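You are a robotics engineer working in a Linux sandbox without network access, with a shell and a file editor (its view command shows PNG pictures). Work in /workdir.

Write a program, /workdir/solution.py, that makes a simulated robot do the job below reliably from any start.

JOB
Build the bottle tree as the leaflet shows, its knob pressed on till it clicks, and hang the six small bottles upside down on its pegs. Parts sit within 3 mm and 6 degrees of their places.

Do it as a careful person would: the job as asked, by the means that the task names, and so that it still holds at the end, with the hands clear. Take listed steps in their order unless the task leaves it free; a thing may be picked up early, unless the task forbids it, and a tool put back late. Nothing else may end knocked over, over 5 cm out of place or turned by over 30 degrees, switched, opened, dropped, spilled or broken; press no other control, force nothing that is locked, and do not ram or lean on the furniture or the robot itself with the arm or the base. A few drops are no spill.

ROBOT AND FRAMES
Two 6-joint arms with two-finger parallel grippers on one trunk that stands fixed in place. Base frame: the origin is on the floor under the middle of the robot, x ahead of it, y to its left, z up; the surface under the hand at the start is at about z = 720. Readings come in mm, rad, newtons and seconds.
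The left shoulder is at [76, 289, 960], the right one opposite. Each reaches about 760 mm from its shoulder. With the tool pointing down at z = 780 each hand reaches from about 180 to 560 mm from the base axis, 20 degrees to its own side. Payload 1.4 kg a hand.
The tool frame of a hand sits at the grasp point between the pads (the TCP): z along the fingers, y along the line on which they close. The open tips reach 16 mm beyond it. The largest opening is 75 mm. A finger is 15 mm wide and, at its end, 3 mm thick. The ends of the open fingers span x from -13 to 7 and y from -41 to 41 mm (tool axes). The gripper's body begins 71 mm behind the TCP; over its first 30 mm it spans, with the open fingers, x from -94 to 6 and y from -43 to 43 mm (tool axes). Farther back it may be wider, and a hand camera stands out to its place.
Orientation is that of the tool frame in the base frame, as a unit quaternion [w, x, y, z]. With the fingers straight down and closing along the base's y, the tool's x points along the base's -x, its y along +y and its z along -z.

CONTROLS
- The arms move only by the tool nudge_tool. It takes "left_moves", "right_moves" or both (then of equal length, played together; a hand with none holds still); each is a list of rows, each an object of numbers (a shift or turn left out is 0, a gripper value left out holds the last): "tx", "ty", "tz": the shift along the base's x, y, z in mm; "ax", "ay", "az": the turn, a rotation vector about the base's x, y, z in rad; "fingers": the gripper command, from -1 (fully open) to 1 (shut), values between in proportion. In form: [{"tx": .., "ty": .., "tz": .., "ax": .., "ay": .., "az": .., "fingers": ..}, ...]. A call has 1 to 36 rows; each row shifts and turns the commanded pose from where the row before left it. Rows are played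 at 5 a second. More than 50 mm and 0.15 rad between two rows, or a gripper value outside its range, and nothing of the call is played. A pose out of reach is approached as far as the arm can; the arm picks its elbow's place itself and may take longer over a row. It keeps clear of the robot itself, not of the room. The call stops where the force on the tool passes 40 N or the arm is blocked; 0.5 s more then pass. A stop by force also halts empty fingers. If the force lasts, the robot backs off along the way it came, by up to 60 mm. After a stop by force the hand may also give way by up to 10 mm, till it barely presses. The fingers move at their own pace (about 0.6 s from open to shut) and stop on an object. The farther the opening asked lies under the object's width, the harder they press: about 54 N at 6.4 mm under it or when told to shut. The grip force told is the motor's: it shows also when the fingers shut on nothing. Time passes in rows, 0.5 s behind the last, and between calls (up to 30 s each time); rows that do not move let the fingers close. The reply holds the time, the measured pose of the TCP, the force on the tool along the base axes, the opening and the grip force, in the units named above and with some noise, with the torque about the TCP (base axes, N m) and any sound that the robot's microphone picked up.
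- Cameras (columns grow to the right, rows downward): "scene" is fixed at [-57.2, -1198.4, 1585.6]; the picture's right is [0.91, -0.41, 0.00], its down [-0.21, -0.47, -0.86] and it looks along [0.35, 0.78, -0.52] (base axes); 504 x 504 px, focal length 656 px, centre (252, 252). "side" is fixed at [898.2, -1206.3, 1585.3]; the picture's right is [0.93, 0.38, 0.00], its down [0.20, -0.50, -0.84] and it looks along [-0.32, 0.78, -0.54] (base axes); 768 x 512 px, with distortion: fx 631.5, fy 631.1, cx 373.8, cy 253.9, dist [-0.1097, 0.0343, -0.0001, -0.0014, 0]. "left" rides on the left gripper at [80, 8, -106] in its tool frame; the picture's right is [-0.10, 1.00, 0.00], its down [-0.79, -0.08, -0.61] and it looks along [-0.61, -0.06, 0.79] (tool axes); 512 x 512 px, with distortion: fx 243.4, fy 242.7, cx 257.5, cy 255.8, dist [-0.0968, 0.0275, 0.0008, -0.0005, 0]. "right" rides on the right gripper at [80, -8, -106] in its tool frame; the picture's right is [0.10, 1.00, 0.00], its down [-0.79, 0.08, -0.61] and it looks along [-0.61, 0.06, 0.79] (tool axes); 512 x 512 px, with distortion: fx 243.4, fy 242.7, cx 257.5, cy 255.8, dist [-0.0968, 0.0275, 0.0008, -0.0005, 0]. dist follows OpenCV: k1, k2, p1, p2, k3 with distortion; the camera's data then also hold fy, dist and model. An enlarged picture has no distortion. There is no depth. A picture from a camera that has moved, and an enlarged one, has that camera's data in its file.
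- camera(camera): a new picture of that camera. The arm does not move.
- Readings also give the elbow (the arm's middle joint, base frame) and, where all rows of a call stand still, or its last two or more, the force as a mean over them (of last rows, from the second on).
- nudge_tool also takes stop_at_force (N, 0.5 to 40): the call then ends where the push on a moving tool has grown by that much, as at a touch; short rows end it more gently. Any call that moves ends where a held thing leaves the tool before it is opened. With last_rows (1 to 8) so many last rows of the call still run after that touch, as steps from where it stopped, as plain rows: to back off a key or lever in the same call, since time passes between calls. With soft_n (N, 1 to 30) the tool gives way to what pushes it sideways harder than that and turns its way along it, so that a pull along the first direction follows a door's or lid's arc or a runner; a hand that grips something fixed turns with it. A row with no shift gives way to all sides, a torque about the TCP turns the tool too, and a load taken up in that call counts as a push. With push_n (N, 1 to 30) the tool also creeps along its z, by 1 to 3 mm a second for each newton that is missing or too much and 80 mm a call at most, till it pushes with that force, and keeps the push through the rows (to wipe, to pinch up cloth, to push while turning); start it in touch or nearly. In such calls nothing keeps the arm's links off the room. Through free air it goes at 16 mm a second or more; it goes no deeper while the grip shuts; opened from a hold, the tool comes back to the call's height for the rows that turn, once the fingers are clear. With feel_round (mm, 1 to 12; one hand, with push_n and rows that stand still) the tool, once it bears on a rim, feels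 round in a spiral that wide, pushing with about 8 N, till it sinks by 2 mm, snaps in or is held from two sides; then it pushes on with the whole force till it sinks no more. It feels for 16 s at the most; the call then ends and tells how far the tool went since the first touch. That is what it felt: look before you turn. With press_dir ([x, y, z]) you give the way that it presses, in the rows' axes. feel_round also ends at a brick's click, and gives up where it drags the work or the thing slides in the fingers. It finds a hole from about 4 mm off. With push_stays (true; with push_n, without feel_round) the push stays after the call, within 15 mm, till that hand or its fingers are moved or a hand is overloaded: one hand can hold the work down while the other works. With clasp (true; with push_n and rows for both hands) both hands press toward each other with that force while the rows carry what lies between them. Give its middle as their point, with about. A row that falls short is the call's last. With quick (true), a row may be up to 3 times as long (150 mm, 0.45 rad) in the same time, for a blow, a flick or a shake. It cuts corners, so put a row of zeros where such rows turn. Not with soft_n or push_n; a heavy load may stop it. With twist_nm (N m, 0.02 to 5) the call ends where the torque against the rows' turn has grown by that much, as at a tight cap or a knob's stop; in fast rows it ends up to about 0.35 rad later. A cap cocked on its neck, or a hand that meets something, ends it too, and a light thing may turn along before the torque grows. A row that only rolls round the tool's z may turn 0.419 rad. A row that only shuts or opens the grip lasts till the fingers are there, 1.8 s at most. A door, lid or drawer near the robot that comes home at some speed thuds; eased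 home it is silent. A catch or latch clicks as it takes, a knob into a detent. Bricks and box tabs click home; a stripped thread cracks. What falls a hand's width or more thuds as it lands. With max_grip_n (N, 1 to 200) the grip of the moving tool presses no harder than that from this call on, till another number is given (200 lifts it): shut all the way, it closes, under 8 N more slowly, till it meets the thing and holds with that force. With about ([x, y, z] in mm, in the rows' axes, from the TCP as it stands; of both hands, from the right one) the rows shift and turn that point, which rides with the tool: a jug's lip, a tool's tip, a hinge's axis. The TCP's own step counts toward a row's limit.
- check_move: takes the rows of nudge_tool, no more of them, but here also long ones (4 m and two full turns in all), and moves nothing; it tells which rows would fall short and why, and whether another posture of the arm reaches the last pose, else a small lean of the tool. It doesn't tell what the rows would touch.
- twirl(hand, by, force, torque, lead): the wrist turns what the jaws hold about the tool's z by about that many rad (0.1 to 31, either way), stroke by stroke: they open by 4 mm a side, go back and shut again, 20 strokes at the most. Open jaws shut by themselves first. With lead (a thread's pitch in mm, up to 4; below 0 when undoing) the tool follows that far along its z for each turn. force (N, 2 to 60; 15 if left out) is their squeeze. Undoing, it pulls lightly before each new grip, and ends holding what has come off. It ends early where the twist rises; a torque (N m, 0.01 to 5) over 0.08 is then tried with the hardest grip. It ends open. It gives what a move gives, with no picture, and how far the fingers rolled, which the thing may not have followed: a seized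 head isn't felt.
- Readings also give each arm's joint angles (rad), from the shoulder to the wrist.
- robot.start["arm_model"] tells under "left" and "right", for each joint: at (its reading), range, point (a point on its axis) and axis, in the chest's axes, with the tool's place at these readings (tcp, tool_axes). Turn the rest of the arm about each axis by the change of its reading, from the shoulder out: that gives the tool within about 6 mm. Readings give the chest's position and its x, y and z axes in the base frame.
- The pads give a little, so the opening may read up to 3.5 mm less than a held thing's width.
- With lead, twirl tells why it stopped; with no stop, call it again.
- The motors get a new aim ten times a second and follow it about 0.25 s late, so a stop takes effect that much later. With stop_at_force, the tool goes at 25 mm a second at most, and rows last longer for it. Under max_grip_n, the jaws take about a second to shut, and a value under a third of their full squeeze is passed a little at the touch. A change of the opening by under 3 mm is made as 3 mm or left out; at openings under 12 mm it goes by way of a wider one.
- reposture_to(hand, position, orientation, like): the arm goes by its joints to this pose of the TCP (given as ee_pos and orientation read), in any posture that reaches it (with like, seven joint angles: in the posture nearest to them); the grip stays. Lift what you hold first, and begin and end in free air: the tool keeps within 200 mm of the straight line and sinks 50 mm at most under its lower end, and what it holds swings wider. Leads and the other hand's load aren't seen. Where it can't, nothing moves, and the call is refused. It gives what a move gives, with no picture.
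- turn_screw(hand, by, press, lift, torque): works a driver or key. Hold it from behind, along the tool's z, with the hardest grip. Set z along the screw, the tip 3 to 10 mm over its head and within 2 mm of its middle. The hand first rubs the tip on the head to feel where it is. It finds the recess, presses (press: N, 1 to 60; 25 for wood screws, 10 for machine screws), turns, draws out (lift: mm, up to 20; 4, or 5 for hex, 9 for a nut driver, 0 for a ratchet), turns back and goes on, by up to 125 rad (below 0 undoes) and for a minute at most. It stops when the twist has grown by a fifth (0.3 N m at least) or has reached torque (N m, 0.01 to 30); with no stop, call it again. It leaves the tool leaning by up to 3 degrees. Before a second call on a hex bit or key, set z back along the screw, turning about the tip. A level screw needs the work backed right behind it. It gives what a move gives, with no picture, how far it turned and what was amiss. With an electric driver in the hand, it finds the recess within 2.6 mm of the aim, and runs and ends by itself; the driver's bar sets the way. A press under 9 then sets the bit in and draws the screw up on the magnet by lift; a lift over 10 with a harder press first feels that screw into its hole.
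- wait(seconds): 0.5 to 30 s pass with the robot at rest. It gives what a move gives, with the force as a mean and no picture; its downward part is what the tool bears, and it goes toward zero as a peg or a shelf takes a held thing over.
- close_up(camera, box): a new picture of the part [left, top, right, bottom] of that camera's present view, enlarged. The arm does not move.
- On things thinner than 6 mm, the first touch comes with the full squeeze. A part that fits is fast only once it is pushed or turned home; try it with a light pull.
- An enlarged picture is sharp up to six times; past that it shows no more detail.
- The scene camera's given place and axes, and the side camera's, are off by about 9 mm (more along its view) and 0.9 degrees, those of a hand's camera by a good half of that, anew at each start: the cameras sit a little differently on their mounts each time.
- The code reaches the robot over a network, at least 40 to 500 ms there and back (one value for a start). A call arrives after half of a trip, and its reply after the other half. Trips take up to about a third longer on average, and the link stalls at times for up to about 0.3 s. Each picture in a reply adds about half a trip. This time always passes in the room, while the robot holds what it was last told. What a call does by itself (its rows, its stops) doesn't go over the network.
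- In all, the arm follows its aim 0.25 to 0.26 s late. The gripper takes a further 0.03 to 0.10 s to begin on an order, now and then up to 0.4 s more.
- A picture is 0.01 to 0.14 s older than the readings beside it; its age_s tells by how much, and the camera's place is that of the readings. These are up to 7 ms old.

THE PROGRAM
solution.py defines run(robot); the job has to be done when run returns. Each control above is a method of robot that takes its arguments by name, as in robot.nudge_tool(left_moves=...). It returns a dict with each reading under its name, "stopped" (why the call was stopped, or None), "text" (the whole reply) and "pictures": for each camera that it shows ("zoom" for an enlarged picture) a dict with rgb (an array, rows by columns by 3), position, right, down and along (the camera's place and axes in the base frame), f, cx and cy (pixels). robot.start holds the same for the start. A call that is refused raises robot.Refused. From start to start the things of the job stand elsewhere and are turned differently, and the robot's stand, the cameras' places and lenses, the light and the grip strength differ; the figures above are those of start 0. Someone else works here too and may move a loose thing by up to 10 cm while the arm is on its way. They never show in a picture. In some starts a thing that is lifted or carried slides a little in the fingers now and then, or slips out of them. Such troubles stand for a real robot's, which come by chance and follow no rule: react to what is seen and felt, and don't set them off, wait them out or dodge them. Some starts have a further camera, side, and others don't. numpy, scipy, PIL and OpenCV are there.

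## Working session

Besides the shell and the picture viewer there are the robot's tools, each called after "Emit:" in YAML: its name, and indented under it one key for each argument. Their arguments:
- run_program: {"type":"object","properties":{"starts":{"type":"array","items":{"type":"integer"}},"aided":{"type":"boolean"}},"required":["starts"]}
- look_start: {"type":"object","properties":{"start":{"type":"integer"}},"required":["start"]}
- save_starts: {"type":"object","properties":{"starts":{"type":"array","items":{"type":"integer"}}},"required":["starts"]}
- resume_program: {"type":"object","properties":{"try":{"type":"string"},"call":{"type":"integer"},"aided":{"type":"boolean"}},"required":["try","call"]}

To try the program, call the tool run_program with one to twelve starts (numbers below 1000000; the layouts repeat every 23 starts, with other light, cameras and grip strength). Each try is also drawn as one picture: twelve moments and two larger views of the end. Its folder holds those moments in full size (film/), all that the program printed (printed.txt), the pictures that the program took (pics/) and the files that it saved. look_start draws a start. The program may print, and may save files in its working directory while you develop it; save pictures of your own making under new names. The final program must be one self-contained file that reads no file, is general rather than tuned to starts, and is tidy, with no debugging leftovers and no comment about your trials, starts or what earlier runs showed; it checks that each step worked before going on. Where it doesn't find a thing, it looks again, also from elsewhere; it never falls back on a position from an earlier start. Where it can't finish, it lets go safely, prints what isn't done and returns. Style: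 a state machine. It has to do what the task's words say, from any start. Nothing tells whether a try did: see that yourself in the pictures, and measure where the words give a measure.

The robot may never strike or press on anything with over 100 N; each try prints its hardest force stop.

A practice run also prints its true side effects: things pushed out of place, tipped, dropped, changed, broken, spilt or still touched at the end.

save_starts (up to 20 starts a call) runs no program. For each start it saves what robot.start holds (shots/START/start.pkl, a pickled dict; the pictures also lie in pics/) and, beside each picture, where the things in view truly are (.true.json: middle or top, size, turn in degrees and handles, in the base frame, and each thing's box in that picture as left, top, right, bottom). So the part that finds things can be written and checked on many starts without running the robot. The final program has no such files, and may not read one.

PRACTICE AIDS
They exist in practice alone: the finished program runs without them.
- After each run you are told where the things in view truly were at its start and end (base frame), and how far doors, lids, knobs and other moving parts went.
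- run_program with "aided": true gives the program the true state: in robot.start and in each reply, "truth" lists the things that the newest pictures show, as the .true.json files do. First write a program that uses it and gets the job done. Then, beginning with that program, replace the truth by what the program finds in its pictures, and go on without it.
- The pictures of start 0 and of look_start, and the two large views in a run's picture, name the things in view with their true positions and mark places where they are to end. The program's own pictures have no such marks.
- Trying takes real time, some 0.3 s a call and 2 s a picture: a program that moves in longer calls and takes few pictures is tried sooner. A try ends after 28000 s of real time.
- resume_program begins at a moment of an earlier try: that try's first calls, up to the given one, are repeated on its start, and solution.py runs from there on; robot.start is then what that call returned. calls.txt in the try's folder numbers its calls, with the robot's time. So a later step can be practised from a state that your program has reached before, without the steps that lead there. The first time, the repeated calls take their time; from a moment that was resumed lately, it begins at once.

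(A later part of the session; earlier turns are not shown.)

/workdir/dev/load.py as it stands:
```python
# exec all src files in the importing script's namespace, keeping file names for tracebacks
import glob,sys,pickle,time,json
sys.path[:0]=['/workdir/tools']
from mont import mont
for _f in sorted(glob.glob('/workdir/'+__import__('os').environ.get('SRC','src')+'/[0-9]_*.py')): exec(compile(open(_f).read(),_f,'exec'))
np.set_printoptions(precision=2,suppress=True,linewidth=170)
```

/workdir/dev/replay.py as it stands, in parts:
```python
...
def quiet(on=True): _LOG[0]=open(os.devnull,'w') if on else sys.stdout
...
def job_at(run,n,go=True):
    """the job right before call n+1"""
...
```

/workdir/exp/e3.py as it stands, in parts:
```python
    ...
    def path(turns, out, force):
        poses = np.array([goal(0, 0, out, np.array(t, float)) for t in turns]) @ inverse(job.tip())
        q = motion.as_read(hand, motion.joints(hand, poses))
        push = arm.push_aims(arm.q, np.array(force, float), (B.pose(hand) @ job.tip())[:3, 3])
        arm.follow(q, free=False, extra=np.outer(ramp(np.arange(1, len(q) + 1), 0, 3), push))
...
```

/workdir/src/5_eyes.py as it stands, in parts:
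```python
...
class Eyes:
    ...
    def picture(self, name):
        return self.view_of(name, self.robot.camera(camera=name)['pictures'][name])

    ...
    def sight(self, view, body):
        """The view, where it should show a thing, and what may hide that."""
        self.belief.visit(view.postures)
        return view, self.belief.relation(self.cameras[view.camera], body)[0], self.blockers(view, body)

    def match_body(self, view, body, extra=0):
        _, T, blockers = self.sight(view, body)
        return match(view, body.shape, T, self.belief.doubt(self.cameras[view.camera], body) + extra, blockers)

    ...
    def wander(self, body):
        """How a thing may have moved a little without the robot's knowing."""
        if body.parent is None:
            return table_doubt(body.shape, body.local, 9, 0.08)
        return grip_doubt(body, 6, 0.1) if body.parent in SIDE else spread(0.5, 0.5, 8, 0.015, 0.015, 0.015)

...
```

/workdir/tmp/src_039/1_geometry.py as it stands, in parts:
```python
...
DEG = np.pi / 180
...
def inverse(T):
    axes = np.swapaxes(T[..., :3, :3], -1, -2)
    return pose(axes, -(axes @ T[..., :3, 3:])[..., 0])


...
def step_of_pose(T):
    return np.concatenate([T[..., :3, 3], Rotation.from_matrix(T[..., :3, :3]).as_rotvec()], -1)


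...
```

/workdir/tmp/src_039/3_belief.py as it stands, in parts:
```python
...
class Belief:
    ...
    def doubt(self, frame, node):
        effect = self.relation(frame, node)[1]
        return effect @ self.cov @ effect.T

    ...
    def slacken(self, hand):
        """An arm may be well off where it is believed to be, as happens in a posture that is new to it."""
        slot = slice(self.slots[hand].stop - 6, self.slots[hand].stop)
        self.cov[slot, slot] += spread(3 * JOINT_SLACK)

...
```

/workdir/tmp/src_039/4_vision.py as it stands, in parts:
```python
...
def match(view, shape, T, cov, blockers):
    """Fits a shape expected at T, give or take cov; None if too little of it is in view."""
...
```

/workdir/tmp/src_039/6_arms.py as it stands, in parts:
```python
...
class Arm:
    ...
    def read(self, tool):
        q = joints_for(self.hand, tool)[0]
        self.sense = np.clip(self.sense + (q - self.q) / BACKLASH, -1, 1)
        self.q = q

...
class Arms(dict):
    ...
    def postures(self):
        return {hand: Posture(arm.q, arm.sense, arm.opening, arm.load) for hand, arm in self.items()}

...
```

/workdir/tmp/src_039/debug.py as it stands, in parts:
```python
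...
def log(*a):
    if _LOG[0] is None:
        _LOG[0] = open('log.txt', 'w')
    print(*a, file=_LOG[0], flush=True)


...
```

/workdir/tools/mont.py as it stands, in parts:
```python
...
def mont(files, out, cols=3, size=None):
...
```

Emit:
run_program:
  starts: [424,425,426,428,429,430,431,432]

```text
start 424: the program ran to its end; ended at 980 s after 682 calls; force stops 0; side effects: none; picture: runs/039_start424/film.png
truly, at the start (base frame, mm): bottle tree foot middle [447.0, -109.0, 785.0], turned -5.0 degrees; upper tier middle [612.0, 94.0, 768.0], turned 158.0 degrees; draining peg middle [423.0, 208.0, 785.0], turned -74.0 degrees; small sauce bottle middle [332.0, -421.0, 800.0], turned -155.0 degrees; draining peg middle [471.0, 223.0, 785.0], turned -74.0 degrees; small sauce bottle middle [435.0, -519.0, 800.0], turned 71.0 degrees; draining peg middle [437.0, 161.0, 785.0], turned -74.0 degrees; small sauce bottle middle [285.0, -648.0, 800.0], turned -85.0 degrees; draining peg middle [485.0, 175.0, 785.0], turned -74.0 degrees; small sauce bottle middle [312.0, -511.0, 800.0], turned 21.0 degrees; draining peg middle [451.0, 113.0, 785.0], turned -74.0 degrees; small sauce bottle middle [451.0, -398.0, 800.0], turned -144.0 degrees; draining peg middle [499.0, 127.0, 785.0], turned -74.0 degrees; small sauce bottle middle [648.0, -364.0, 800.0], turned -145.0 degrees; top knob middle [608.0, 216.0, 738.0], turned -112.0 degrees; peg holder middle [461.0, 168.0, 740.0], turned -74.0 degrees
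truly, at the end (base frame, mm): bottle tree foot middle [447.0, -82.0, 785.0], turned -109.0 degrees; upper tier middle [444.0, -71.0, 878.0], turned 11.0 degrees; small sauce bottle middle [349.0, -48.0, 853.0], turned -104.0 degrees; small sauce bottle middle [427.0, 20.0, 955.0], turned 146.0 degrees; small sauce bottle middle [369.0, -150.0, 955.0], turned -115.0 degrees; small sauce bottle middle [545.0, -116.0, 955.0], turned -155.0 degrees; small sauce bottle middle [467.0, -183.0, 853.0], turned -104.0 degrees; small sauce bottle middle [525.0, -13.0, 853.0], turned -78.0 degrees; top knob middle [447.0, -82.0, 933.0], turned 125.0 degrees; peg holder middle [461.0, 167.0, 740.0], turned -74.0 degrees
The bottle tree is built and the six bottles hang on it.
calls 682 t 980 cpu 109 {'survey': 2, 'turn': 4, 'fetch': 15, 'enter': 14, 'regrip': 0, 'put_down': 0, 'check': 14} ['a move was cut short (stopped in row 7 (righ']

start 425: the program ran to its end; ended at 1390 s after 733 calls; force stops 0; side effects: none; picture: runs/039_start425/film.png
truly, at the start (base frame, mm): bottle tree foot middle [598.0, -88.0, 785.0], turned 86.0 degrees; upper tier middle [674.0, 160.0, 768.0], turned -140.0 degrees; draining peg middle [468.0, 215.0, 785.0], turned -78.0 degrees; small sauce bottle middle [420.0, -286.0, 800.0], turned 172.0 degrees; draining peg middle [517.0, 226.0, 785.0], turned -78.0 degrees; small sauce bottle middle [393.0, -96.0, 800.0], turned 107.0 degrees; draining peg middle [478.0, 167.0, 785.0], turned -78.0 degrees; small sauce bottle middle [500.0, -311.0, 800.0], turned 55.0 degrees; draining peg middle [527.0, 177.0, 785.0], turned -78.0 degrees; small sauce bottle middle [441.0, -502.0, 800.0], turned 121.0 degrees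; draining peg middle [488.0, 118.0, 785.0], turned -78.0 degrees; small sauce bottle middle [699.0, -285.0, 800.0], turned 53.0 degrees; draining peg middle [537.0, 128.0, 785.0], turned -78.0 degrees; small sauce bottle middle [632.0, -408.0, 800.0], turned -172.0 degrees; top knob middle [638.0, 279.0, 738.0], turned -157.0 degrees; peg holder middle [503.0, 172.0, 740.0], turned -78.0 degrees
truly, at the end (base frame, mm): bottle tree foot middle [503.0, -86.0, 785.0], turned -23.0 degrees; upper tier middle [492.0, -87.0, 878.0], turned 98.0 degrees; small sauce bottle middle [441.0, -3.0, 853.0], turned -86.0 degrees; small sauce bottle middle [463.0, -181.0, 853.0], turned -37.0 degrees; small sauce bottle middle [400.0, -99.0, 955.0], turned 9.0 degrees; small sauce bottle middle [544.0, 9.0, 956.0], turned 173.0 degrees; small sauce bottle middle [606.0, -74.0, 853.0], turned 50.0 degrees; small sauce bottle middle [566.0, -168.0, 955.0], turned 176.0 degrees; top knob middle [503.0, -86.0, 933.0], turned 32.0 degrees; peg holder middle [503.0, 171.0, 740.0], turned -78.0 degrees
The bottle tree is built and the six bottles hang on it.
calls 733 t 1387 cpu 109 {'survey': 1, 'turn': 7, 'fetch': 15, 'enter': 14, 'regrip': 0, 'put_down': 1, 'check': 14} []

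start 426: the program ran to its end; ended at 1213 s after 702 calls; force stops 0; side effects: none; picture: runs/039_start426/film.png
truly, at the start (base frame, mm): bottle tree foot middle [500.0, -49.0, 785.0], turned -93.0 degrees; upper tier middle [572.0, 186.0, 768.0], turned 88.0 degrees; draining peg middle [414.0, 254.0, 785.0], turned -121.0 degrees; small sauce bottle middle [511.0, -277.0, 800.0], turned -23.0 degrees; draining peg middle [457.0, 228.0, 785.0], turned -121.0 degrees; small sauce bottle middle [383.0, -499.0, 800.0], turned 97.0 degrees; draining peg middle [388.0, 211.0, 785.0], turned -121.0 degrees; small sauce bottle middle [679.0, -374.0, 800.0], turned -34.0 degrees; draining peg middle [431.0, 185.0, 785.0], turned -121.0 degrees; small sauce bottle middle [707.0, -173.0, 800.0], turned -159.0 degrees; draining peg middle [363.0, 168.0, 785.0], turned -121.0 degrees; small sauce bottle middle [398.0, -269.0, 800.0], turned -149.0 degrees; draining peg middle [406.0, 142.0, 785.0], turned -121.0 degrees; small sauce bottle middle [437.0, -380.0, 800.0], turned -43.0 degrees; top knob middle [549.0, 448.0, 738.0], turned 165.0 degrees; peg holder middle [410.0, 198.0, 740.0], turned -121.0 degrees
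truly, at the end (base frame, mm): bottle tree foot middle [483.0, -57.0, 785.0], turned 101.0 degrees; upper tier middle [490.0, -65.0, 878.0], turned -139.0 degrees; small sauce bottle middle [584.0, -37.0, 853.0], turned 79.0 degrees; small sauce bottle middle [515.0, 40.0, 956.0], turned -67.0 degrees; small sauce bottle middle [381.0, -78.0, 955.0], turned 120.0 degrees; small sauce bottle middle [450.0, -155.0, 853.0], turned -5.0 degrees; small sauce bottle middle [414.0, 21.0, 853.0], turned 149.0 degrees; small sauce bottle middle [551.0, -134.0, 956.0], turned -74.0 degrees; top knob middle [483.0, -56.0, 933.0], turned -48.0 degrees; peg holder middle [410.0, 196.0, 740.0], turned -121.0 degrees
The bottle tree is built and the six bottles hang on it.
calls 702 t 1210 cpu 110 {'survey': 1, 'turn': 5, 'fetch': 15, 'enter': 14, 'regrip': 0, 'put_down': 0, 'check': 14} ['the upper tier has moved']

start 428: the program ran to its end; ended at 892 s after 624 calls; force stops 0; side effects: none; picture: runs/039_start428/film.png
truly, at the start (base frame, mm): bottle tree foot middle [413.0, 3.0, 785.0], turned 1.0 degrees; upper tier middle [564.0, 248.0, 768.0], turned -3.0 degrees; draining peg middle [404.0, 314.0, 785.0], turned -89.0 degrees; small sauce bottle middle [416.0, -249.0, 800.0], turned -35.0 degrees; draining peg middle [454.0, 316.0, 785.0], turned -89.0 degrees; small sauce bottle middle [635.0, -106.0, 800.0], turned 167.0 degrees; draining peg middle [405.0, 264.0, 785.0], turned -89.0 degrees; small sauce bottle middle [486.0, -330.0, 800.0], turned 103.0 degrees; draining peg middle [455.0, 266.0, 785.0], turned -89.0 degrees; small sauce bottle middle [600.0, 137.0, 800.0], turned -95.0 degrees; draining peg middle [407.0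, 214.0, 785.0], turned -89.0 degrees; small sauce bottle middle [609.0, -324.0, 800.0], turned 171.0 degrees; draining peg middle [457.0, 216.0, 785.0], turned -89.0 degrees; small sauce bottle middle [337.0, -378.0, 800.0], turned 144.0 degrees; top knob middle [389.0, 470.0, 738.0], turned -172.0 degrees; peg holder middle [430.0, 265.0, 740.0], turned -89.0 degrees
truly, at the end (base frame, mm): bottle tree foot middle [407.0, -11.0, 785.0], turned -149.0 degrees; upper tier middle [412.0, -20.0, 878.0], turned -150.0 degrees; small sauce bottle middle [354.0, 78.0, 853.0], turned 39.0 degrees; small sauce bottle middle [356.0, -101.0, 853.0], turned 91.0 degrees; small sauce bottle middle [459.0, -100.0, 955.0], turned -179.0 degrees; small sauce bottle middle [510.0, -9.0, 853.0], turned -76.0 degrees; small sauce bottle middle [304.0, -12.0, 956.0], turned -75.0 degrees; small sauce bottle middle [459.0, 78.0, 956.0], turned 162.0 degrees; top knob middle [407.0, -11.0, 933.0], turned -36.0 degrees; peg holder middle [431.0, 264.0, 740.0], turned -89.0 degrees
The bottle tree is built and the six bottles hang on it.
calls 624 t 891 cpu 98 {'survey': 1, 'turn': 3, 'fetch': 14, 'enter': 14, 'regrip': 0, 'put_down': 0, 'check': 14} []

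start 429: the program ran to its end; ended at 1001 s after 703 calls; force stops 0; side effects: none; picture: runs/039_start429/film.png
truly, at the start (base frame, mm): bottle tree foot middle [519.0, 8.0, 785.0], turned -5.0 degrees; upper tier middle [384.0, 465.0, 768.0], turned -40.0 degrees; draining peg middle [534.0, 335.0, 785.0], turned -117.0 degrees; small sauce bottle middle [518.0, -241.0, 800.0], turned -156.0 degrees; draining peg middle [579.0, 312.0, 785.0], turned -117.0 degrees; small sauce bottle middle [419.0, -335.0, 800.0], turned -30.0 degrees; draining peg middle [511.0, 291.0, 785.0], turned -117.0 degrees; small sauce bottle middle [741.0, -261.0, 800.0], turned -142.0 degrees; draining peg middle [556.0, 268.0, 785.0], turned -117.0 degrees; small sauce bottle middle [438.0, -208.0, 800.0], turned -175.0 degrees; draining peg middle [489.0, 246.0, 785.0], turned -117.0 degrees; small sauce bottle middle [556.0, -356.0, 800.0], turned -158.0 degrees; draining peg middle [533.0, 223.0, 785.0], turned -117.0 degrees; small sauce bottle middle [780.0, -363.0, 800.0], turned -44.0 degrees; top knob middle [656.0, 339.0, 738.0], turned 25.0 degrees; peg holder middle [534.0, 279.0, 740.0], turned -117.0 degrees
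truly, at the end (base frame, mm): bottle tree foot middle [501.0, -9.0, 785.0], turned -146.0 degrees; upper tier middle [490.0, -10.0, 878.0], turned 95.0 degrees; small sauce bottle middle [605.0, -2.0, 853.0], turned 121.0 degrees; small sauce bottle middle [560.0, -94.0, 955.0], turned 74.0 degrees; small sauce bottle middle [444.0, 77.0, 853.0], turned -126.0 degrees; small sauce bottle middle [456.0, -102.0, 853.0], turned 19.0 degrees; small sauce bottle middle [543.0, 84.0, 957.0], turned 157.0 degrees; small sauce bottle middle [398.0, -19.0, 956.0], turned 122.0 degrees; top knob middle [501.0, -9.0, 933.0], turned -105.0 degrees; peg holder middle [534.0, 279.0, 740.0], turned -117.0 degrees
The bottle tree is built and the six bottles hang on it.
calls 703 t 1000 cpu 119 {'survey': 2, 'turn': 4, 'fetch': 16, 'enter': 14, 'regrip': 0, 'put_down': 0, 'check': 14} ['the upper tier has moved', 'a move was cut short (stopped in row 6 (righ']

start 430: the program ran to its end; ended at 1093 s after 711 calls; force stops 0; side effects: none; picture: runs/039_start430/film.png
truly, at the start (base frame, mm): bottle tree foot middle [477.0, -14.0, 785.0], turned -93.0 degrees; upper tier middle [650.0, 220.0, 768.0], turned 37.0 degrees; draining peg middle [445.0, 296.0, 785.0], turned -74.0 degrees; small sauce bottle middle [445.0, -236.0, 800.0], turned -86.0 degrees; draining peg middle [493.0, 310.0, 785.0], turned -74.0 degrees; small sauce bottle middle [659.0, -174.0, 800.0], turned 79.0 degrees; draining peg middle [459.0, 248.0, 785.0], turned -74.0 degrees; small sauce bottle middle [592.0, -254.0, 800.0], turned 15.0 degrees; draining peg middle [507.0, 262.0, 785.0], turned -74.0 degrees; small sauce bottle middle [733.0, -288.0, 800.0],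 turned -48.0 degrees; draining peg middle [472.0, 200.0, 785.0], turned -74.0 degrees; small sauce bottle middle [474.0, -338.0, 800.0], turned -147.0 degrees; draining peg middle [520.0, 214.0, 785.0], turned -74.0 degrees; small sauce bottle middle [654.0, -389.0, 800.0], turned -67.0 degrees; top knob middle [562.0, 414.0, 738.0], turned 178.0 degrees; peg holder middle [483.0, 255.0, 740.0], turned -74.0 degrees
truly, at the end (base frame, mm): bottle tree foot middle [485.0, -14.0, 785.0], turned -135.0 degrees; upper tier middle [488.0, -3.0, 878.0], turned -15.0 degrees; small sauce bottle middle [585.0, 13.0, 853.0], turned 165.0 degrees; small sauce bottle middle [458.0, -113.0, 853.0], turned -5.0 degrees; small sauce bottle middle [412.0, 60.0, 853.0], turned -2.0 degrees; small sauce bottle middle [385.0, -40.0, 955.0], turned -135.0 degrees; small sauce bottle middle [559.0, -86.0, 956.0], turned -125.0 degrees; small sauce bottle middle [513.0, 86.0, 956.0], turned 25.0 degrees; top knob middle [485.0, -13.0, 933.0], turned 87.0 degrees; peg holder middle [485.0, 263.0, 740.0], turned -76.0 degrees
The bottle tree is built and the six bottles hang on it.
calls 711 t 1091 cpu 110 {'survey': 1, 'turn': 3, 'fetch': 15, 'enter': 14, 'regrip': 0, 'put_down': 0, 'check': 14} ['the peg has moved']

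start 431: the program ran to its end; ended at 953 s after 701 calls; force stops 0; side effects: none; picture: runs/039_start431/film.png
truly, at the start (base frame, mm): bottle tree foot middle [388.0, -39.0, 785.0], turned -179.0 degrees; upper tier middle [592.0, 178.0, 768.0], turned 88.0 degrees; draining peg middle [314.0, 254.0, 785.0], turned -92.0 degrees; small sauce bottle middle [351.0, -335.0, 800.0], turned 74.0 degrees; draining peg middle [364.0, 252.0, 785.0], turned -92.0 degrees; small sauce bottle middle [435.0, -409.0, 800.0], turned -29.0 degrees; draining peg middle [312.0, 204.0, 785.0], turned -92.0 degrees; small sauce bottle middle [653.0, -464.0, 800.0], turned -58.0 degrees; draining peg middle [362.0, 202.0, 785.0], turned -92.0 degrees; small sauce bottle middle [463.0, -312.0, 800.0], turned 178.0 degrees; draining peg middle [311.0, 154.0, 785.0], turned -92.0 degrees; small sauce bottle middle [330.0, -463.0, 800.0], turned -54.0 degrees; draining peg middle [361.0, 152.0, 785.0], turned -92.0 degrees; small sauce bottle middle [682.0, -163.0, 800.0], turned -158.0 degrees; top knob middle [452.0, 376.0, 738.0], turned -155.0 degrees; peg holder middle [337.0, 203.0, 740.0], turned -92.0 degrees
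truly, at the end (base frame, mm): bottle tree foot middle [396.0, -44.0, 785.0], turned -148.0 degrees; upper tier middle [385.0, -44.0, 878.0], turned 92.0 degrees; small sauce bottle middle [347.0, -135.0, 853.0], turned 98.0 degrees; small sauce bottle middle [451.0, -131.0, 956.0], turned -70.0 degrees; small sauce bottle middle [293.0, -47.0, 955.0], turned -121.0 degrees; small sauce bottle middle [500.0, -40.0, 853.0], turned -89.0 degrees; small sauce bottle middle [447.0, 46.0, 956.0], turned -23.0 degrees; small sauce bottle middle [341.0, 44.0, 853.0], turned -117.0 degrees; top knob middle [396.0, -44.0, 933.0], turned 176.0 degrees; peg holder middle [338.0, 203.0, 740.0], turned -93.0 degrees
The bottle tree is built and the six bottles hang on it.
calls 701 t 953 cpu 112 {'survey': 2, 'turn': 2, 'fetch': 15, 'enter': 14, 'regrip': 0, 'put_down': 0, 'check': 14} ['a move was cut short (stopped in row 7 (righ', 'the bottle has moved']

start 432: the program ran to its end; ended at 985 s after 756 calls; force stops 0; side effects: none; picture: runs/039_start432/film.png
truly, at the start (base frame, mm): bottle tree foot middle [564.0, -50.0, 785.0], turned -3.0 degrees; upper tier middle [597.0, 182.0, 768.0], turned 172.0 degrees; draining peg middle [433.0, 251.0, 785.0], turned -83.0 degrees; small sauce bottle middle [439.0, -232.0, 800.0], turned -125.0 degrees; draining peg middle [483.0, 257.0, 785.0], turned -83.0 degrees; small sauce bottle middle [759.0, -233.0, 800.0], turned 55.0 degrees; draining peg middle [439.0, 201.0, 785.0], turned -83.0 degrees; small sauce bottle middle [484.0, -467.0, 800.0], turned -77.0 degrees; draining peg middle [489.0, 207.0, 785.0], turned -83.0 degrees; small sauce bottle middle [553.0, -326.0, 800.0],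 turned -30.0 degrees; draining peg middle [445.0, 151.0, 785.0], turned -83.0 degrees; small sauce bottle middle [708.0, -420.0, 800.0], turned 175.0 degrees; draining peg middle [495.0, 157.0, 785.0], turned -83.0 degrees; small sauce bottle middle [391.0, -432.0, 800.0], turned 82.0 degrees; top knob middle [608.0, 446.0, 738.0], turned -33.0 degrees; peg holder middle [464.0, 204.0, 740.0], turned -83.0 degrees
truly, at the end (base frame, mm): bottle tree foot middle [511.0, -33.0, 785.0], turned -133.0 degrees; upper tier middle [513.0, -22.0, 878.0], turned -13.0 degrees; small sauce bottle middle [488.0, -134.0, 853.0], turned -41.0 degrees; small sauce bottle middle [610.0, -3.0, 853.0], turned 78.0 degrees; small sauce bottle middle [587.0, -103.0, 956.0], turned 143.0 degrees; small sauce bottle middle [435.0, 37.0, 853.0], turned 109.0 degrees; small sauce bottle middle [412.0, -64.0, 956.0], turned -107.0 degrees; small sauce bottle middle [533.0, 67.0, 956.0], turned -80.0 degrees; top knob middle [511.0, -33.0, 933.0], turned 150.0 degrees; peg holder middle [463.0, 204.0, 740.0], turned -83.0 degrees
The bottle tree is built and the six bottles hang on it.
calls 756 t 984 cpu 118 {'survey': 4, 'turn': 6, 'fetch': 16, 'enter': 14, 'regrip': 0, 'put_down': 0, 'check': 14} ['a move was cut short (stopped in row 7 (righ', 'the peg does not show where it should', 'a move was cut short (stopped in row 7 (righ']
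```

```bash
cd /workdir; for r in 426 429 430 431 432; do echo "#### $r"; grep -n -B7 -A7 -E "SETBACK.*(has moved|does not show)" runs/039_start$r/log.txt | cut -c1-190; done
```

```text
#### 426
21-== fetch @15 t16 cpu18 left tier0
22-  #16 t39 nudge r8 p[ 305.8 -332.4 1017.5] F[ 4.7 -0.5  3.4] w75.0 g0.1
23-  #17 t44 nudge l15 p[571.2 230.7 861. ] F[-9.4 -0.6 -0.8] w63.1 g0.0
24-  #18 look left f243 foot0:q0.79 hold0:q0.99s9 tier0:q0.94 bott0:q0.90 bott1:q0.93 bott3:q0.80 peg2:q0.91 peg4:q0.96
25-  #19 t47 nudge l7 p[581.4 186.8 815.5] F[-10.1   1.8   3.9] w63.1 g0.2
26-  #20 look left f433 tier0:q0.25
27-  #21 look left f243 foot0:q0.74 hold0:q0.94 tier0:q0.89d5 bott0:q0.96 bott1:q0.98
28:  !! SETBACK the upper tier has moved
29-== recover @21 t47 cpu19 
30-  #22 t50 nudge l2 p[582.2 187.7 816.9] F[-3.4 -0.2  1.4] w63.1 g0.7
31-  #23 t51 nudge l1 p[582.2 187.7 816.9] F[-2.9 -0.4  1.6] w63.1 g0.3
32-  #24 t53 nudge l7 p[570.4 228.1 865.2] F[ 0.3 -1.4 -3.1] w63.1 g0.1
33-== choose @24 t53 cpu19 
34-  #25 look scene f485 foot0:q0.86 hold0:q0.98 bott0:q0.98 bott1:q0.99 bott2:q0.95 bott3:q0.94 bott4:q0.92 bott5:q0.87 knob0:q1.00 peg0:q0.91 peg1:q0.76 peg2:q0.93 peg3:q0.98 peg4:q0.95 pe
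35-== fetch @25 t53 cpu20 left tier0
#### 429
21-== fetch @15 t13 cpu17 left tier0
22-  #16 t34 nudge r9 p[ 298.9 -327.4 1014.5] F[ 4.3 -0.1  3. ] w74.9 g0.0
23-  #17 t36 nudge l10 p[344.3 422.4 854.6] F[ 0.8 -0.3  3.2] w63.0 g0.2
24-  #18 look left f243 hold0:q1.00 tier0:q0.95s8d2 knob0:q0.69 peg4:q0.76 peg5:q0.94
25-  #19 t39 nudge l7 p[376.7 457.9 804.3] F[-4.3 -2.6  6.9] w63.0 g0.8
26-  #20 look left f402 tier0:q0.28s25
27-  #21 look left f243 hold0:q0.96 tier0:q0.76s18d17 knob0:q0.51s9
28:  !! SETBACK the upper tier has moved
29-== recover @21 t39 cpu18 
30-  #22 t41 nudge l2 p[376.  459.  804.3] F[-1.3 -0.9  3.3] w63.0 g0.5
31-  #23 t42 nudge l1 p[376.  459.  804.3] F[-1.4 -0.7  3.9] w63.0 g0.2
32-  #24 t44 nudge l7 p[346.8 425.2 859.3] F[ 2.7  2.9 -2.9] w63.0 g0.1
33-== choose @24 t44 cpu18 
34-  #25 look scene f487 foot0:q0.74 hold0:q0.97 bott0:q0.95 bott1:q0.92 bott2:q0.80 bott3:q0.91 bott4:q0.85 bott5:q0.92 knob0:q0.84 peg0:q0.84 peg2:q0.67 peg4:q0.87 peg5:q0.92
35-== fetch @25 t44 cpu19 left tier0
#### 430
275-  #161 look right f243 hold0:q0.92s49 peg2:q0.34 peg3:q0.56 peg5:q0.24
276-  confirm peg3 True
277-  #166 t233 nudge r8 p[468.8 243.9 837.8] F[ -6.3 -10.4   1.7] w38.9 g0.1
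278-  #167 look right f417 hold0:q0.23s15 peg3:q0.38
279-  #168 look right f243 hold0:q0.84s61d6 peg3:q0.27s21d6 peg5:q0.57d6
280-  settled peg3 [  1.1  -0.9 -10.    1.1   3.2  -0.3]
281-  confirm peg3 True
282:  !! SETBACK the peg has moved
283-== recover @172 t233 cpu37 
284-  #173 t238 nudge r2 p[469.8 243.6 839.1] F[-1.4 -2.2  1.1] w39.1 g0.0
285-  #174 t238 nudge r1 p[469.8 243.6 839.1] F[-2.  -2.2  0.3] w39.1 g0.1
286-  #175 t241 nudge r7 p[433.2 193.  863.6] F[ 5.2  7.  -1.6] w39.1 g0.1
287-== choose @175 t241 cpu37 
288-  #176 look scene f491 foot0:q0.74 hold0:q0.92d6 tier0:q0.84 bott0:q0.74 bott2:q0.83 bott3:q0.96 bott4:q1.00 bott5:q0.96 knob0:q0.88 peg1:q0.95 peg2:q1.00d7 peg3:q0.86s37d5 peg4:q1.00d8 
289-== turn @176 t241 cpu38 
#### 431
798-== choose @485 t638 cpu83 
799-== hand_over @485 t638 cpu83 
800-  #486 t643 nudge r21 p[ 447.    78.2 1062.6] F[ 0.6 -0.5  1.7] w23.1 g49.8
801-  #487 t648 nudge l21 p[ 458.4  230.5 1029.3] F[1.1 2.5 2.3] w74.8 g0.1
802-  #488 look left f243 foot0:q0.94 hold0:q0.89 tier0:q0.74 bott3:q0.83 bott4:q0.34 bott5:q0.78 knob0:q0.97 peg2:q0.86 peg3:q0.67 peg4:q0.54 peg5:q0.90s11
803-  settled bott4 [-13.9   5.4 -26.7   0.5   2.8  -0.7]
804-  confirm bott4 True
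805:  !! SETBACK the bottle has moved
806-== recover @492 t648 cpu84 
807-== choose @492 t648 cpu84 
808-== hand_over @492 t648 cpu84 
809-  #493 t654 nudge l20 p[ 299.6  329.4 1017.8] F[3.  2.1 2.6] w74.8 g0.0
810-  #494 t657 nudge r9 p[ 539.    85.4 1002.9] F[-10.2  -3.6  -3.4] w23.1 g49.9
811-  #495 t663 nudge l26 p[500.3 260.1 958.1] F[ 0.4 -0.7  2.4] w74.8 g0.0
812-  #496 look left f243 foot0:q0.79 hold0:q0.83 tier0:q0.78 bott3:q0.84 bott4:q0.70d2 bott5:q0.95 knob0:q0.94 peg2:q0.89 peg3:q0.74 peg4:q0.93 peg5:q0.69
#### 432
878-  #531 look left f243 foot0:q1.00 tier0:q0.92 bott1:q0.93 bott2:q0.94 knob0:q0.93 peg1:q0.71s46 peg5:q0.85s12
879-  miss [  1.5   2.2 117.8   0.6   0.1  -0. ] sd [0.9 0.6 0.4]
880-  #532 t704 nudge l6 p[593.5 132.6 969.6] F[10.7 -1.   0.6] w51.8 g56.8
881-  #536 look right f1397 foot0:q0.82 tier0:q0.89 peg4:q0.91s11 bott2:q0.92
882-  #536 look scene f3182 foot0:q0.84 bott2:q0.67
883-  #536 look side f2870 foot0:q1.00 tier0:q0.93 knob0:q0.92 peg2:q1.00 peg4:q0.99 peg5:q0.93 bott2:q0.94
884-  #536 look left f689 foot0:q0.98s10 peg1:q0.00 bott2:q0.93
885:  !! SETBACK the peg does not show where it should
886-== recover @536 t704 cpu86 
887-  miss [ 2.7  4.9 95.6  0.2 -0.4  0.5] sd [19.8 12.1  3.1]
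888-  #537 t707 nudge l5 p[598.1 145.  990.3] F[-10.9   1.   -4.2] w51.8 g57.4
889-== choose @537 t707 cpu86 
890-== survey @537 t707 cpu86 
891-  confirm foot0 True
892-  confirm peg1 True
```

```bash
cd /workdir && export OMP_NUM_THREADS=1 OPENBLAS_NUM_THREADS=1; sed -n 262,312p runs/039_start430/log.txt | cut -c1-230; cd dev; python - <<'E'
from replay import *
quiet()
import glob
ims=[f'/workdir/runs/039_start430/ov/{n}.jpg' for n in ('161','167','168')]+[f'/workdir/runs/039_start426/ov/{n}.jpg' for n in ('018','020','021')]+[f'/workdir/runs/039_start429/ov/{n}.jpg' for n in ('018','020','021')]
mont([i for i in ims if os.path.exists(i)],'/workdir/tmp/m.jpg',3,520)
E
```

```text
  #157 look left f559 foot0:q0.88 tier0:q0.97
  #157 look side f3792 foot0:q0.83 tier0:q0.81 knob0:q0.94 peg1:q0.97
  miss [ 0.   0.  -0.6 -0.4 -0.9 -0. ] sd [0.1 0.1 0.5]
  #157 look scene f2943 peg0:q1.00s10
  #157 look right f1318 peg0:q0.97
  #157 look left f559 peg0:q0.97
  #157 look side f3792 peg0:q0.69
  miss [ 0.2 -0.  -0.2 -0.7 -1.  -0. ] sd [0.1 0.1 0.2]
== choose @157 t216 cpu35 
  #158 look scene f491 foot0:q0.84 hold0:q0.96 tier0:q0.90 bott0:q0.88 bott1:q0.93 bott2:q0.81 bott3:q0.95 bott4:q1.00 bott5:q0.94 knob0:q0.97 peg0:q0.70 peg1:q0.91 peg2:q0.97 peg3:q0.94 peg4:q0.98 peg5:q0.94
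== fetch @158 t216 cpu35 right peg3
  #159 t224 nudge l13 p[ 296.9  330.6 1019.1] F[ 1.2 -1.4 -4. ] w38.9 g0.0
  #160 t229 nudge r22 p[427.5 193.2 849.1] F[0.3 1.  2.6] w39.1 g0.0
  #161 look right f243 hold0:q0.92s49 peg2:q0.34 peg3:q0.56 peg5:q0.24
  confirm peg3 True
  #166 t233 nudge r8 p[468.8 243.9 837.8] F[ -6.3 -10.4   1.7] w38.9 g0.1
  #167 look right f417 hold0:q0.23s15 peg3:q0.38
  #168 look right f243 hold0:q0.84s61d6 peg3:q0.27s21d6 peg5:q0.57d6
  settled peg3 [  1.1  -0.9 -10.    1.1   3.2  -0.3]
  confirm peg3 True
  !! SETBACK the peg has moved
== recover @172 t233 cpu37 
  #173 t238 nudge r2 p[469.8 243.6 839.1] F[-1.4 -2.2  1.1] w39.1 g0.0
  #174 t238 nudge r1 p[469.8 243.6 839.1] F[-2.  -2.2  0.3] w39.1 g0.1
  #175 t241 nudge r7 p[433.2 193.  863.6] F[ 5.2  7.  -1.6] w39.1 g0.1
== choose @175 t241 cpu37 
  #176 look scene f491 foot0:q0.74 hold0:q0.92d6 tier0:q0.84 bott0:q0.74 bott2:q0.83 bott3:q0.96 bott4:q1.00 bott5:q0.96 knob0:q0.88 peg1:q0.95 peg2:q1.00d7 peg3:q0.86s37d5 peg4:q1.00d8 peg5:q0.89d6
== turn @176 t241 cpu38 
  #177 t245 nudge r14 p[466.4 -59.7 983.6] F[8.5 3.1 1.7] w60.9 g0.1
  #178 look right f243 foot0:q0.95d6 hold0:q0.96s12 tier0:q0.84d6 knob0:q0.84d6 peg0:q0.80d6 peg3:q0.83 peg4:q0.74
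  #179 t248 nudge r8 p[471.3  -9.9 929.1] F[-0.7 -0.6  1.8] w60.9 g0.0
  #180 look right f431 foot0:q0.90s29d2 tier0:q0.80s13d2
  #181 t250 nudge r2 p[470.5  -7.8 931.6] F[-0.4  0.6 -0.8] w60.9 g0.0
  trim [ 1.6 -1.5 -0.3  0.6 -0.3 -0.2] -> [-0.  -0.  -0.9  0.2 -0.6 -0.2]
  #182 t252 nudge r1 p[470.2  -7.3 931.7] F[-2.1 -1.6  0.3] w46.8 g53.0
  #183 t256 nudge r17 p[466.3   6.3 927.4] F[-5.8 -7.1 -0.9] w46.8 g53.3
  #184 t257 nudge r2 p[467.2   6.6 928.7] F[-1.7 -0.7  0. ] w46.8 g52.8
  #185 t258 nudge r2 p[467.7   6.  928.8] F[-1.6 -1.9  0.2] w46.8 g52.8
  #186 t259 nudge r1 p[467.6   6.2 928.9] F[-0.5 -1.5 -0.6] w60.9 g0.1
  #187 t261 nudge r7 p[423.6   7.3 983.9] F[ 2.7  0.  -2.3] w60.9 g0.2
  #188 look right f243 foot0:q0.92s12d6 hold0:q0.98d5 tier0:q0.83s10d6 bott1:q1.00s16 bott2:q0.93s17 bott3:q0.96 bott4:q0.95 bott5:q0.92 knob0:q0.89d5 peg0:q1.00s20d5 peg2:q0.77d5
== choose @188 t261 cpu39 
  #189 look scene f491 foot0:q0.80s14d3 hold0:q0.93s9d5 tier0:q0.87d3 bott0:q0.59 bott1:q0.94 bott2:q0.80 bott3:q0.93 bott4:q1.00 bott5:q0.94 knob0:q0.87d3 peg0:q0.72d3 peg1:q0.68d3 peg2:q1.00d5 peg3:q0.84s16d5 peg4:q0.99d6 peg5:q
== fetch @189 t261 cpu40 left peg2
  #190 t267 nudge r14 p[ 306.6 -322.9 1022.8] F[3.9 0.2 2.6] w60.9 g0.0
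  #191 t270 nudge l11 p[480.5 250.4 874.2] F[-6.2  2.5 -0.7] w38.9 g0.1
  #192 look left f243 foot0:q1.00 hold0:q0.97 peg2:q0.74 peg3:q0.11 peg4:q0.94 peg5:q0.97
  #193 t272 nudge l7 p[511.  269.2 813.1] F[-7.5  0.6  1.6] w38.9 g0.1
  #194 look left f486 hold0:q0.91 peg2:q0.79
  #195 t274 nudge l2 p[511.3 270.1 814.1] F[-3.1  1.  -0.2] w38.9 g0.1
  trim [-0.6 -2.3  0.9  0.2 -0.1  0. ] -> [-0.5 -0.5  0.9 -0.2 -0.2  0.1]
```

View /workdir/tmp/m.jpg

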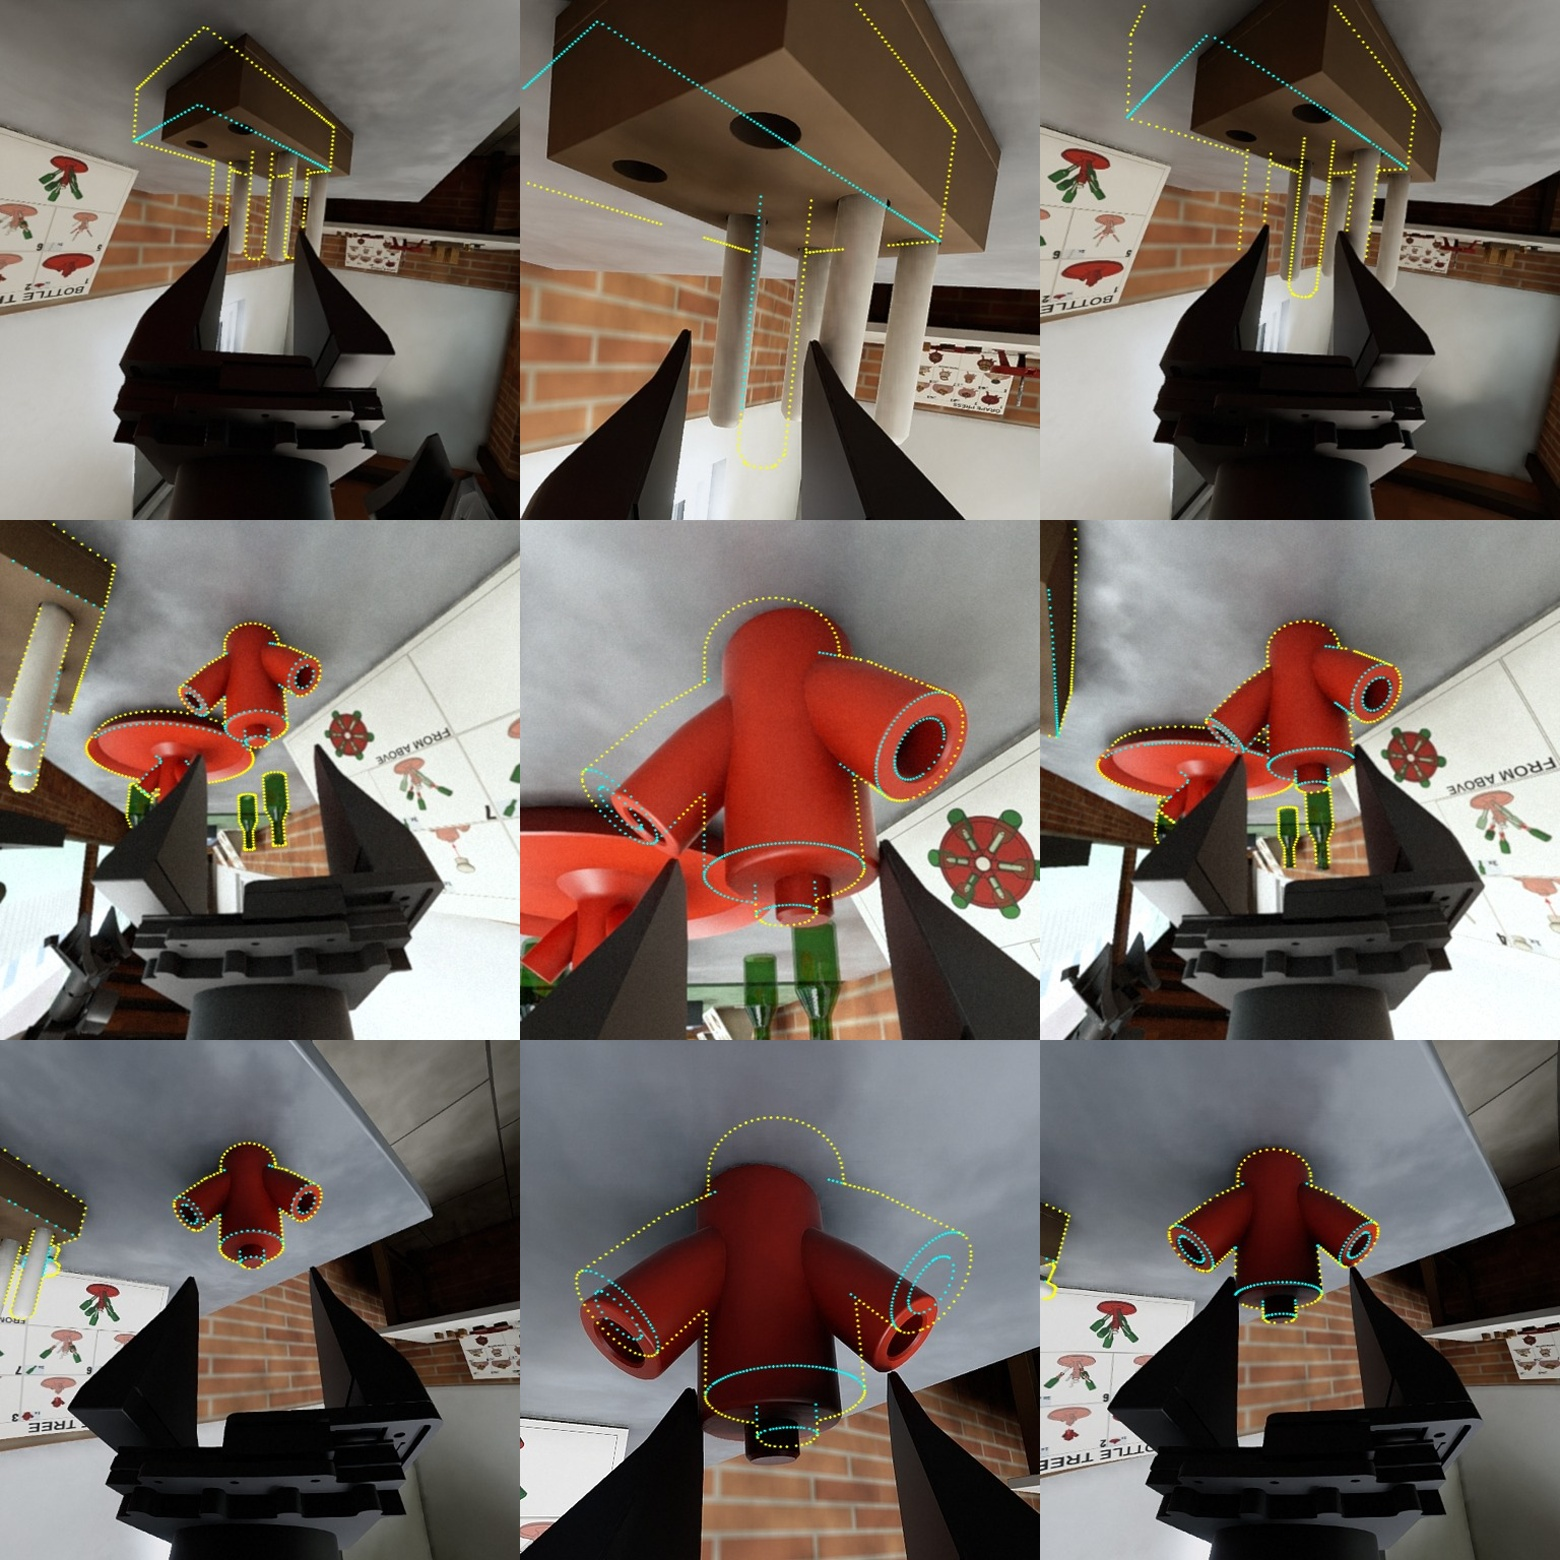

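```bash
cd /workdir && cat src/3_belief.py
```

```text
# --------------------------------------------------------------------------------------- belief

@dataclass(frozen=True)
class Posture:
    """An arm as read: joint angles, the way each joint last went, opening in mm and load in kg."""
    q: np.ndarray
    sense: np.ndarray
    opening: float
    load: float = 0.0


@dataclass(eq=False)
class Body:
    """A thing or a camera. Its pose is local to its parent: the room (None), a hand or a body."""
    shape: Shape
    local: np.ndarray
    parent: object
    slot: slice
    known: bool = False
    misses: int = 0


JOINT_OFFSET = [0.04] * 6
JOINT_SAG = [1e-5, 0.003, 0.003, 0.005, 0.004, 0.004]
JOINT_LASH = [0.002, 0.0007, 0.0007, 0.0007, 0.0015, 0.0015]
STAND_LEAN = [0.004, 0.015]
JOINT_SLACK = np.array([0.0015, 0.0015, 0.0015, 0.002, 0.0025, 0.0025])
ARM_ERRORS = np.r_[JOINT_OFFSET, JOINT_SAG, JOINT_LASH, STAND_LEAN, JOINT_SLACK]


class Belief:
    """Kalman filter over the errors of the joints and the poses of all bodies.

    A joint's error is an offset, a sag under its torque, a backlash, its share in a lean of the whole
    arm and a slack that is forgotten as the arm moves on. A body's error is a small step in its own frame.
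    """

    def __init__(self, postures):
        self.cov = np.zeros((0, 0))
        self.bodies = []
        self.errors = {hand: np.zeros_like(ARM_ERRORS) for hand in SIDE}
        self.slots = {hand: self.grow(spread(ARM_ERRORS)) for hand in SIDE}
        self.postures = dict(postures)
        self.terms, self.joints, self.tools = {}, {}, {}
        self.visit(postures)

    def grow(self, cov):
        first = len(self.cov)
        self.cov = block_diag(self.cov, cov) if first else cov
        return slice(first, len(self.cov))

    def add(self, shape, local, cov, parent=None):
        self.bodies.append(Body(shape, local, parent, self.grow(cov)))
        return self.bodies[-1]

    def things(self, *shapes):
        return [body for body in self.bodies if body.known and (not shapes or body.shape in shapes)]

    @staticmethod
    def error_terms(hand, posture):
        torques = gravity_torques(hand, posture.q, posture.load)
        leans = np.linalg.pinv(joint_steps(hand, posture.q), 1e-5) @ adjoint(shift(*SHOULDER[hand]))[:, 3:5]
        return np.hstack([np.eye(6), np.diag(torques), np.diag(posture.sense), leans, np.eye(6)])

    def visit(self, postures):
        """The arms now stand like this."""
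        for hand, posture in postures.items():
            moved, end = np.abs(posture.q - self.postures[hand].q), self.slots[hand].stop
            kept = np.exp(-moved / 0.3 - moved.max())
            self.errors[hand][-6:] *= kept
            self.forget(slice(end - 6, end), kept, JOINT_SLACK)
            self.terms[hand] = self.error_terms(hand, posture)
        self.postures = dict(postures)
        self.correct(np.zeros(len(self.cov)))

    def forget(self, slot, kept, sigmas):
        """Keeps a share of what is known about some errors; the rest is as doubtful as the sigmas."""
        self.cov[slot] *= kept[:, None]
        self.cov[:, slot] *= kept
        self.cov[slot, slot] += np.diag(1 - kept ** 2) * spread(sigmas)

    def correct(self, change):
        """Adds a change of all errors to the joints and bodies."""
        for hand in SIDE:
            self.errors[hand] += change[self.slots[hand]]
            self.joints[hand] = self.postures[hand].q + self.terms[hand] @ self.errors[hand]
            self.tools[hand] = tool_pose(hand, self.joints[hand])
        if self.bodies and change.any():
            steps = pose_of_step(np.array([change[body.slot] for body in self.bodies]))
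            for body, step in zip(self.bodies, steps):
                body.local = body.local @ step

    def pose(self, node):
        if isinstance(node, Body):
            return self.pose(node.parent) @ node.local
        return self.tools[node] if node else HERE

    def motion(self, node):
        """How the errors move a node, as small steps in the base frame."""
        if isinstance(node, Body):
            motion = self.motion(node.parent)
            motion[:, node.slot] = adjoint(self.pose(node))
            return motion
        motion = np.zeros((6, len(self.cov)))
        if node:
            motion[:, self.slots[node]] = joint_steps(node, self.joints[node]) @ self.terms[node]
        return motion

    def relation(self, frame, node):
        """The pose of a node in the frame of another, and how the errors change it."""
        T = self.pose(node)
        return inverse(self.pose(frame)) @ T, adjoint(inverse(T)) @ (self.motion(node) - self.motion(frame))

    def doubt(self, frame, node):
        effect = self.relation(frame, node)[1]
        return effect @ self.cov @ effect.T

    def fuse(self, frame, node, T, information, pull=np.zeros(6)):
        """Takes in a measure of node in frame, whose cost is a parabola in the step from T."""
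        total = np.zeros(len(self.cov))
        for _ in range(3):
            now, effect = self.relation(frame, node)
            shared = self.cov @ effect.T
            gain = shared @ np.linalg.inv(np.eye(6) + information @ effect @ shared)
            change = gain @ (pull - information @ (step_of_pose(inverse(T) @ now) - effect @ total))
            self.correct(change - total)
            total = change
        self.cov -= gain @ information @ shared.T
        self.cov = (self.cov + self.cov.T) / 2

    def loosen(self, body, cov):
        self.cov[body.slot, body.slot] += cov

    def slacken(self, hand):
        """An arm may be well off where it is believed to be, as happens in a posture that is new to it."""
        slot = slice(self.slots[hand].stop - 6, self.slots[hand].stop)
        self.cov[slot, slot] += spread(3 * JOINT_SLACK)

    def unlearn(self, hand):
        self.errors[hand] = np.zeros_like(ARM_ERRORS)
        self.forget(self.slots[hand], np.zeros_like(ARM_ERRORS), ARM_ERRORS)

    def rattle(self, body, middle, sigmas):
        """A body with play around a middle pose has been touched."""
        kept = np.full(6, 0.85)
        body.local = middle @ pose_of_step(kept * step_of_pose(inverse(middle) @ body.local))
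        self.forget(body.slot, kept, sigmas)

    def attach(self, body, parent):
        """The body stays where it is and moves with a new parent from now on."""
        body.local, effect = self.relation(parent, body)
        body.parent = parent
        self.cov[body.slot] = effect @ self.cov
        self.cov[:, body.slot] = self.cov @ effect.T

    def put(self, body, parent, local, cov):
        """Forgets where the body was."""
        body.parent, body.local, body.known, body.misses = parent, local, True, 0
        self.cov[body.slot] = 0
        self.cov[:, body.slot] = 0
        self.loosen(body, cov)

    def rides_on(self, body, node):
        return body is node or body.parent == node or (isinstance(body.parent, Body)
                                                       and self.rides_on(body.parent, node))

    def riders(self, node):
        return [body for body in self.things() if self.rides_on(body, node)]

    def held(self, hand):
        return next((body for body in self.things() if body.parent == hand), None)
```

```bash
cd /workdir && export OMP_NUM_THREADS=1 OPENBLAS_NUM_THREADS=1; python - <<'E'
import glob,re
n=0
for f in sorted(glob.glob('runs/0[23]*/log.txt')):
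    if int(f[5:8])<26: continue
    L=open(f).read().split('\n');n+=1
    state=''
    for i,l in enumerate(L):
        if l.startswith('=='): state=l
        m=re.match(r'\s+#(\d+) look (left|right) f(\d+) (.*)',l)
        if m and int(m[3])<250:
            for name,q,s in re.findall(r'(\w+):q([\d.]+)s(\d+)',m[4]):
                if float(q)>0.75 and int(s)>=45 and name[:4] in('hold','foot','bott','tier'): print(f[5:17],state[:45],l[:150])
print(n)
E
cd dev; cat > t_430.py <<'E'
from replay import *
quiet()
np.set_printoptions(precision=1,suppress=True,linewidth=200)
run='039_start430'
J,r=job_at(run,160);r.until=170
v=J.eyes.picture('right');E=J.eyes;B=J.belief;b=J.holder
print('q',v.postures['right'].q/DEG)
for k in range(4):
    T0=E.sight(v,b)[1]
    f=E.match_body(v,b,E.wander(b))
    d=step_of_pose(inverse(T0)@f.T);sd=np.sqrt(np.diag(B.doubt(E.cameras['right'],b)))
    print(k,f.quality,f.surprise,f.weight,d[:3],d[3:]/DEG,'sd',sd[:3],sd[3:]/DEG)
    B.slacken('right')
print(B.errors['right'][:6]/DEG, np.sqrt(np.diag(B.cov)[B.slots['right']])[:6]/DEG)
J2,_=job_at(run,700,False);B=J2.belief;print(B.errors['right'][:6]/DEG, np.sqrt(np.diag(B.cov)[B.slots['right']])[:6]/DEG)
E
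python t_430.py
```

```text
039_start430 == fetch @158 t216 cpu35 right peg3   #161 look right f243 hold0:q0.92s49 peg2:q0.34 peg3:q0.56 peg5:q0.24
039_start430 == fetch @158 t216 cpu35 right peg3   #168 look right f243 hold0:q0.84s61d6 peg3:q0.27s21d6 peg5:q0.57d6
71
q [ 51.1  47.6  -1.6 -17.6   9.7  -5.1]
0 0.9160987614562699 31.704490554660875 127.5 [16.9  5.  16.2] [-1.2 -2.2 -0.2] sd [3.1 3.2 8.5] [0.6 0.5 0.2]
1 0.917803554149235 18.90935059617019 127.5 [17.1  4.8 16.2] [-1.3 -2.3 -0.1] sd [4.7 4.6 9.5] [0.8 0.7 0.5]
2 0.9177306356383305 13.68223162112344 127.5 [17.2  4.8 16.2] [-1.3 -2.4 -0.1] sd [ 5.8  5.7 10.3] [1.  0.8 0.7]
3 0.918111710688647 10.806343197810907 127.5 [17.2  4.7 16.2] [-1.3 -2.4 -0.1] sd [ 6.8  6.6 11.1] [1.1 0.9 0.9]
[ 0.2  1.5 -0.8  3.4 -2.3  0.4] [0.2 0.5 0.9 0.3 0.3 0.3]
[-0.9  0.5  0.2  3.2 -2.3  0.5] [0.1 0.2 0.4 0.1 0.1 0.2]
```

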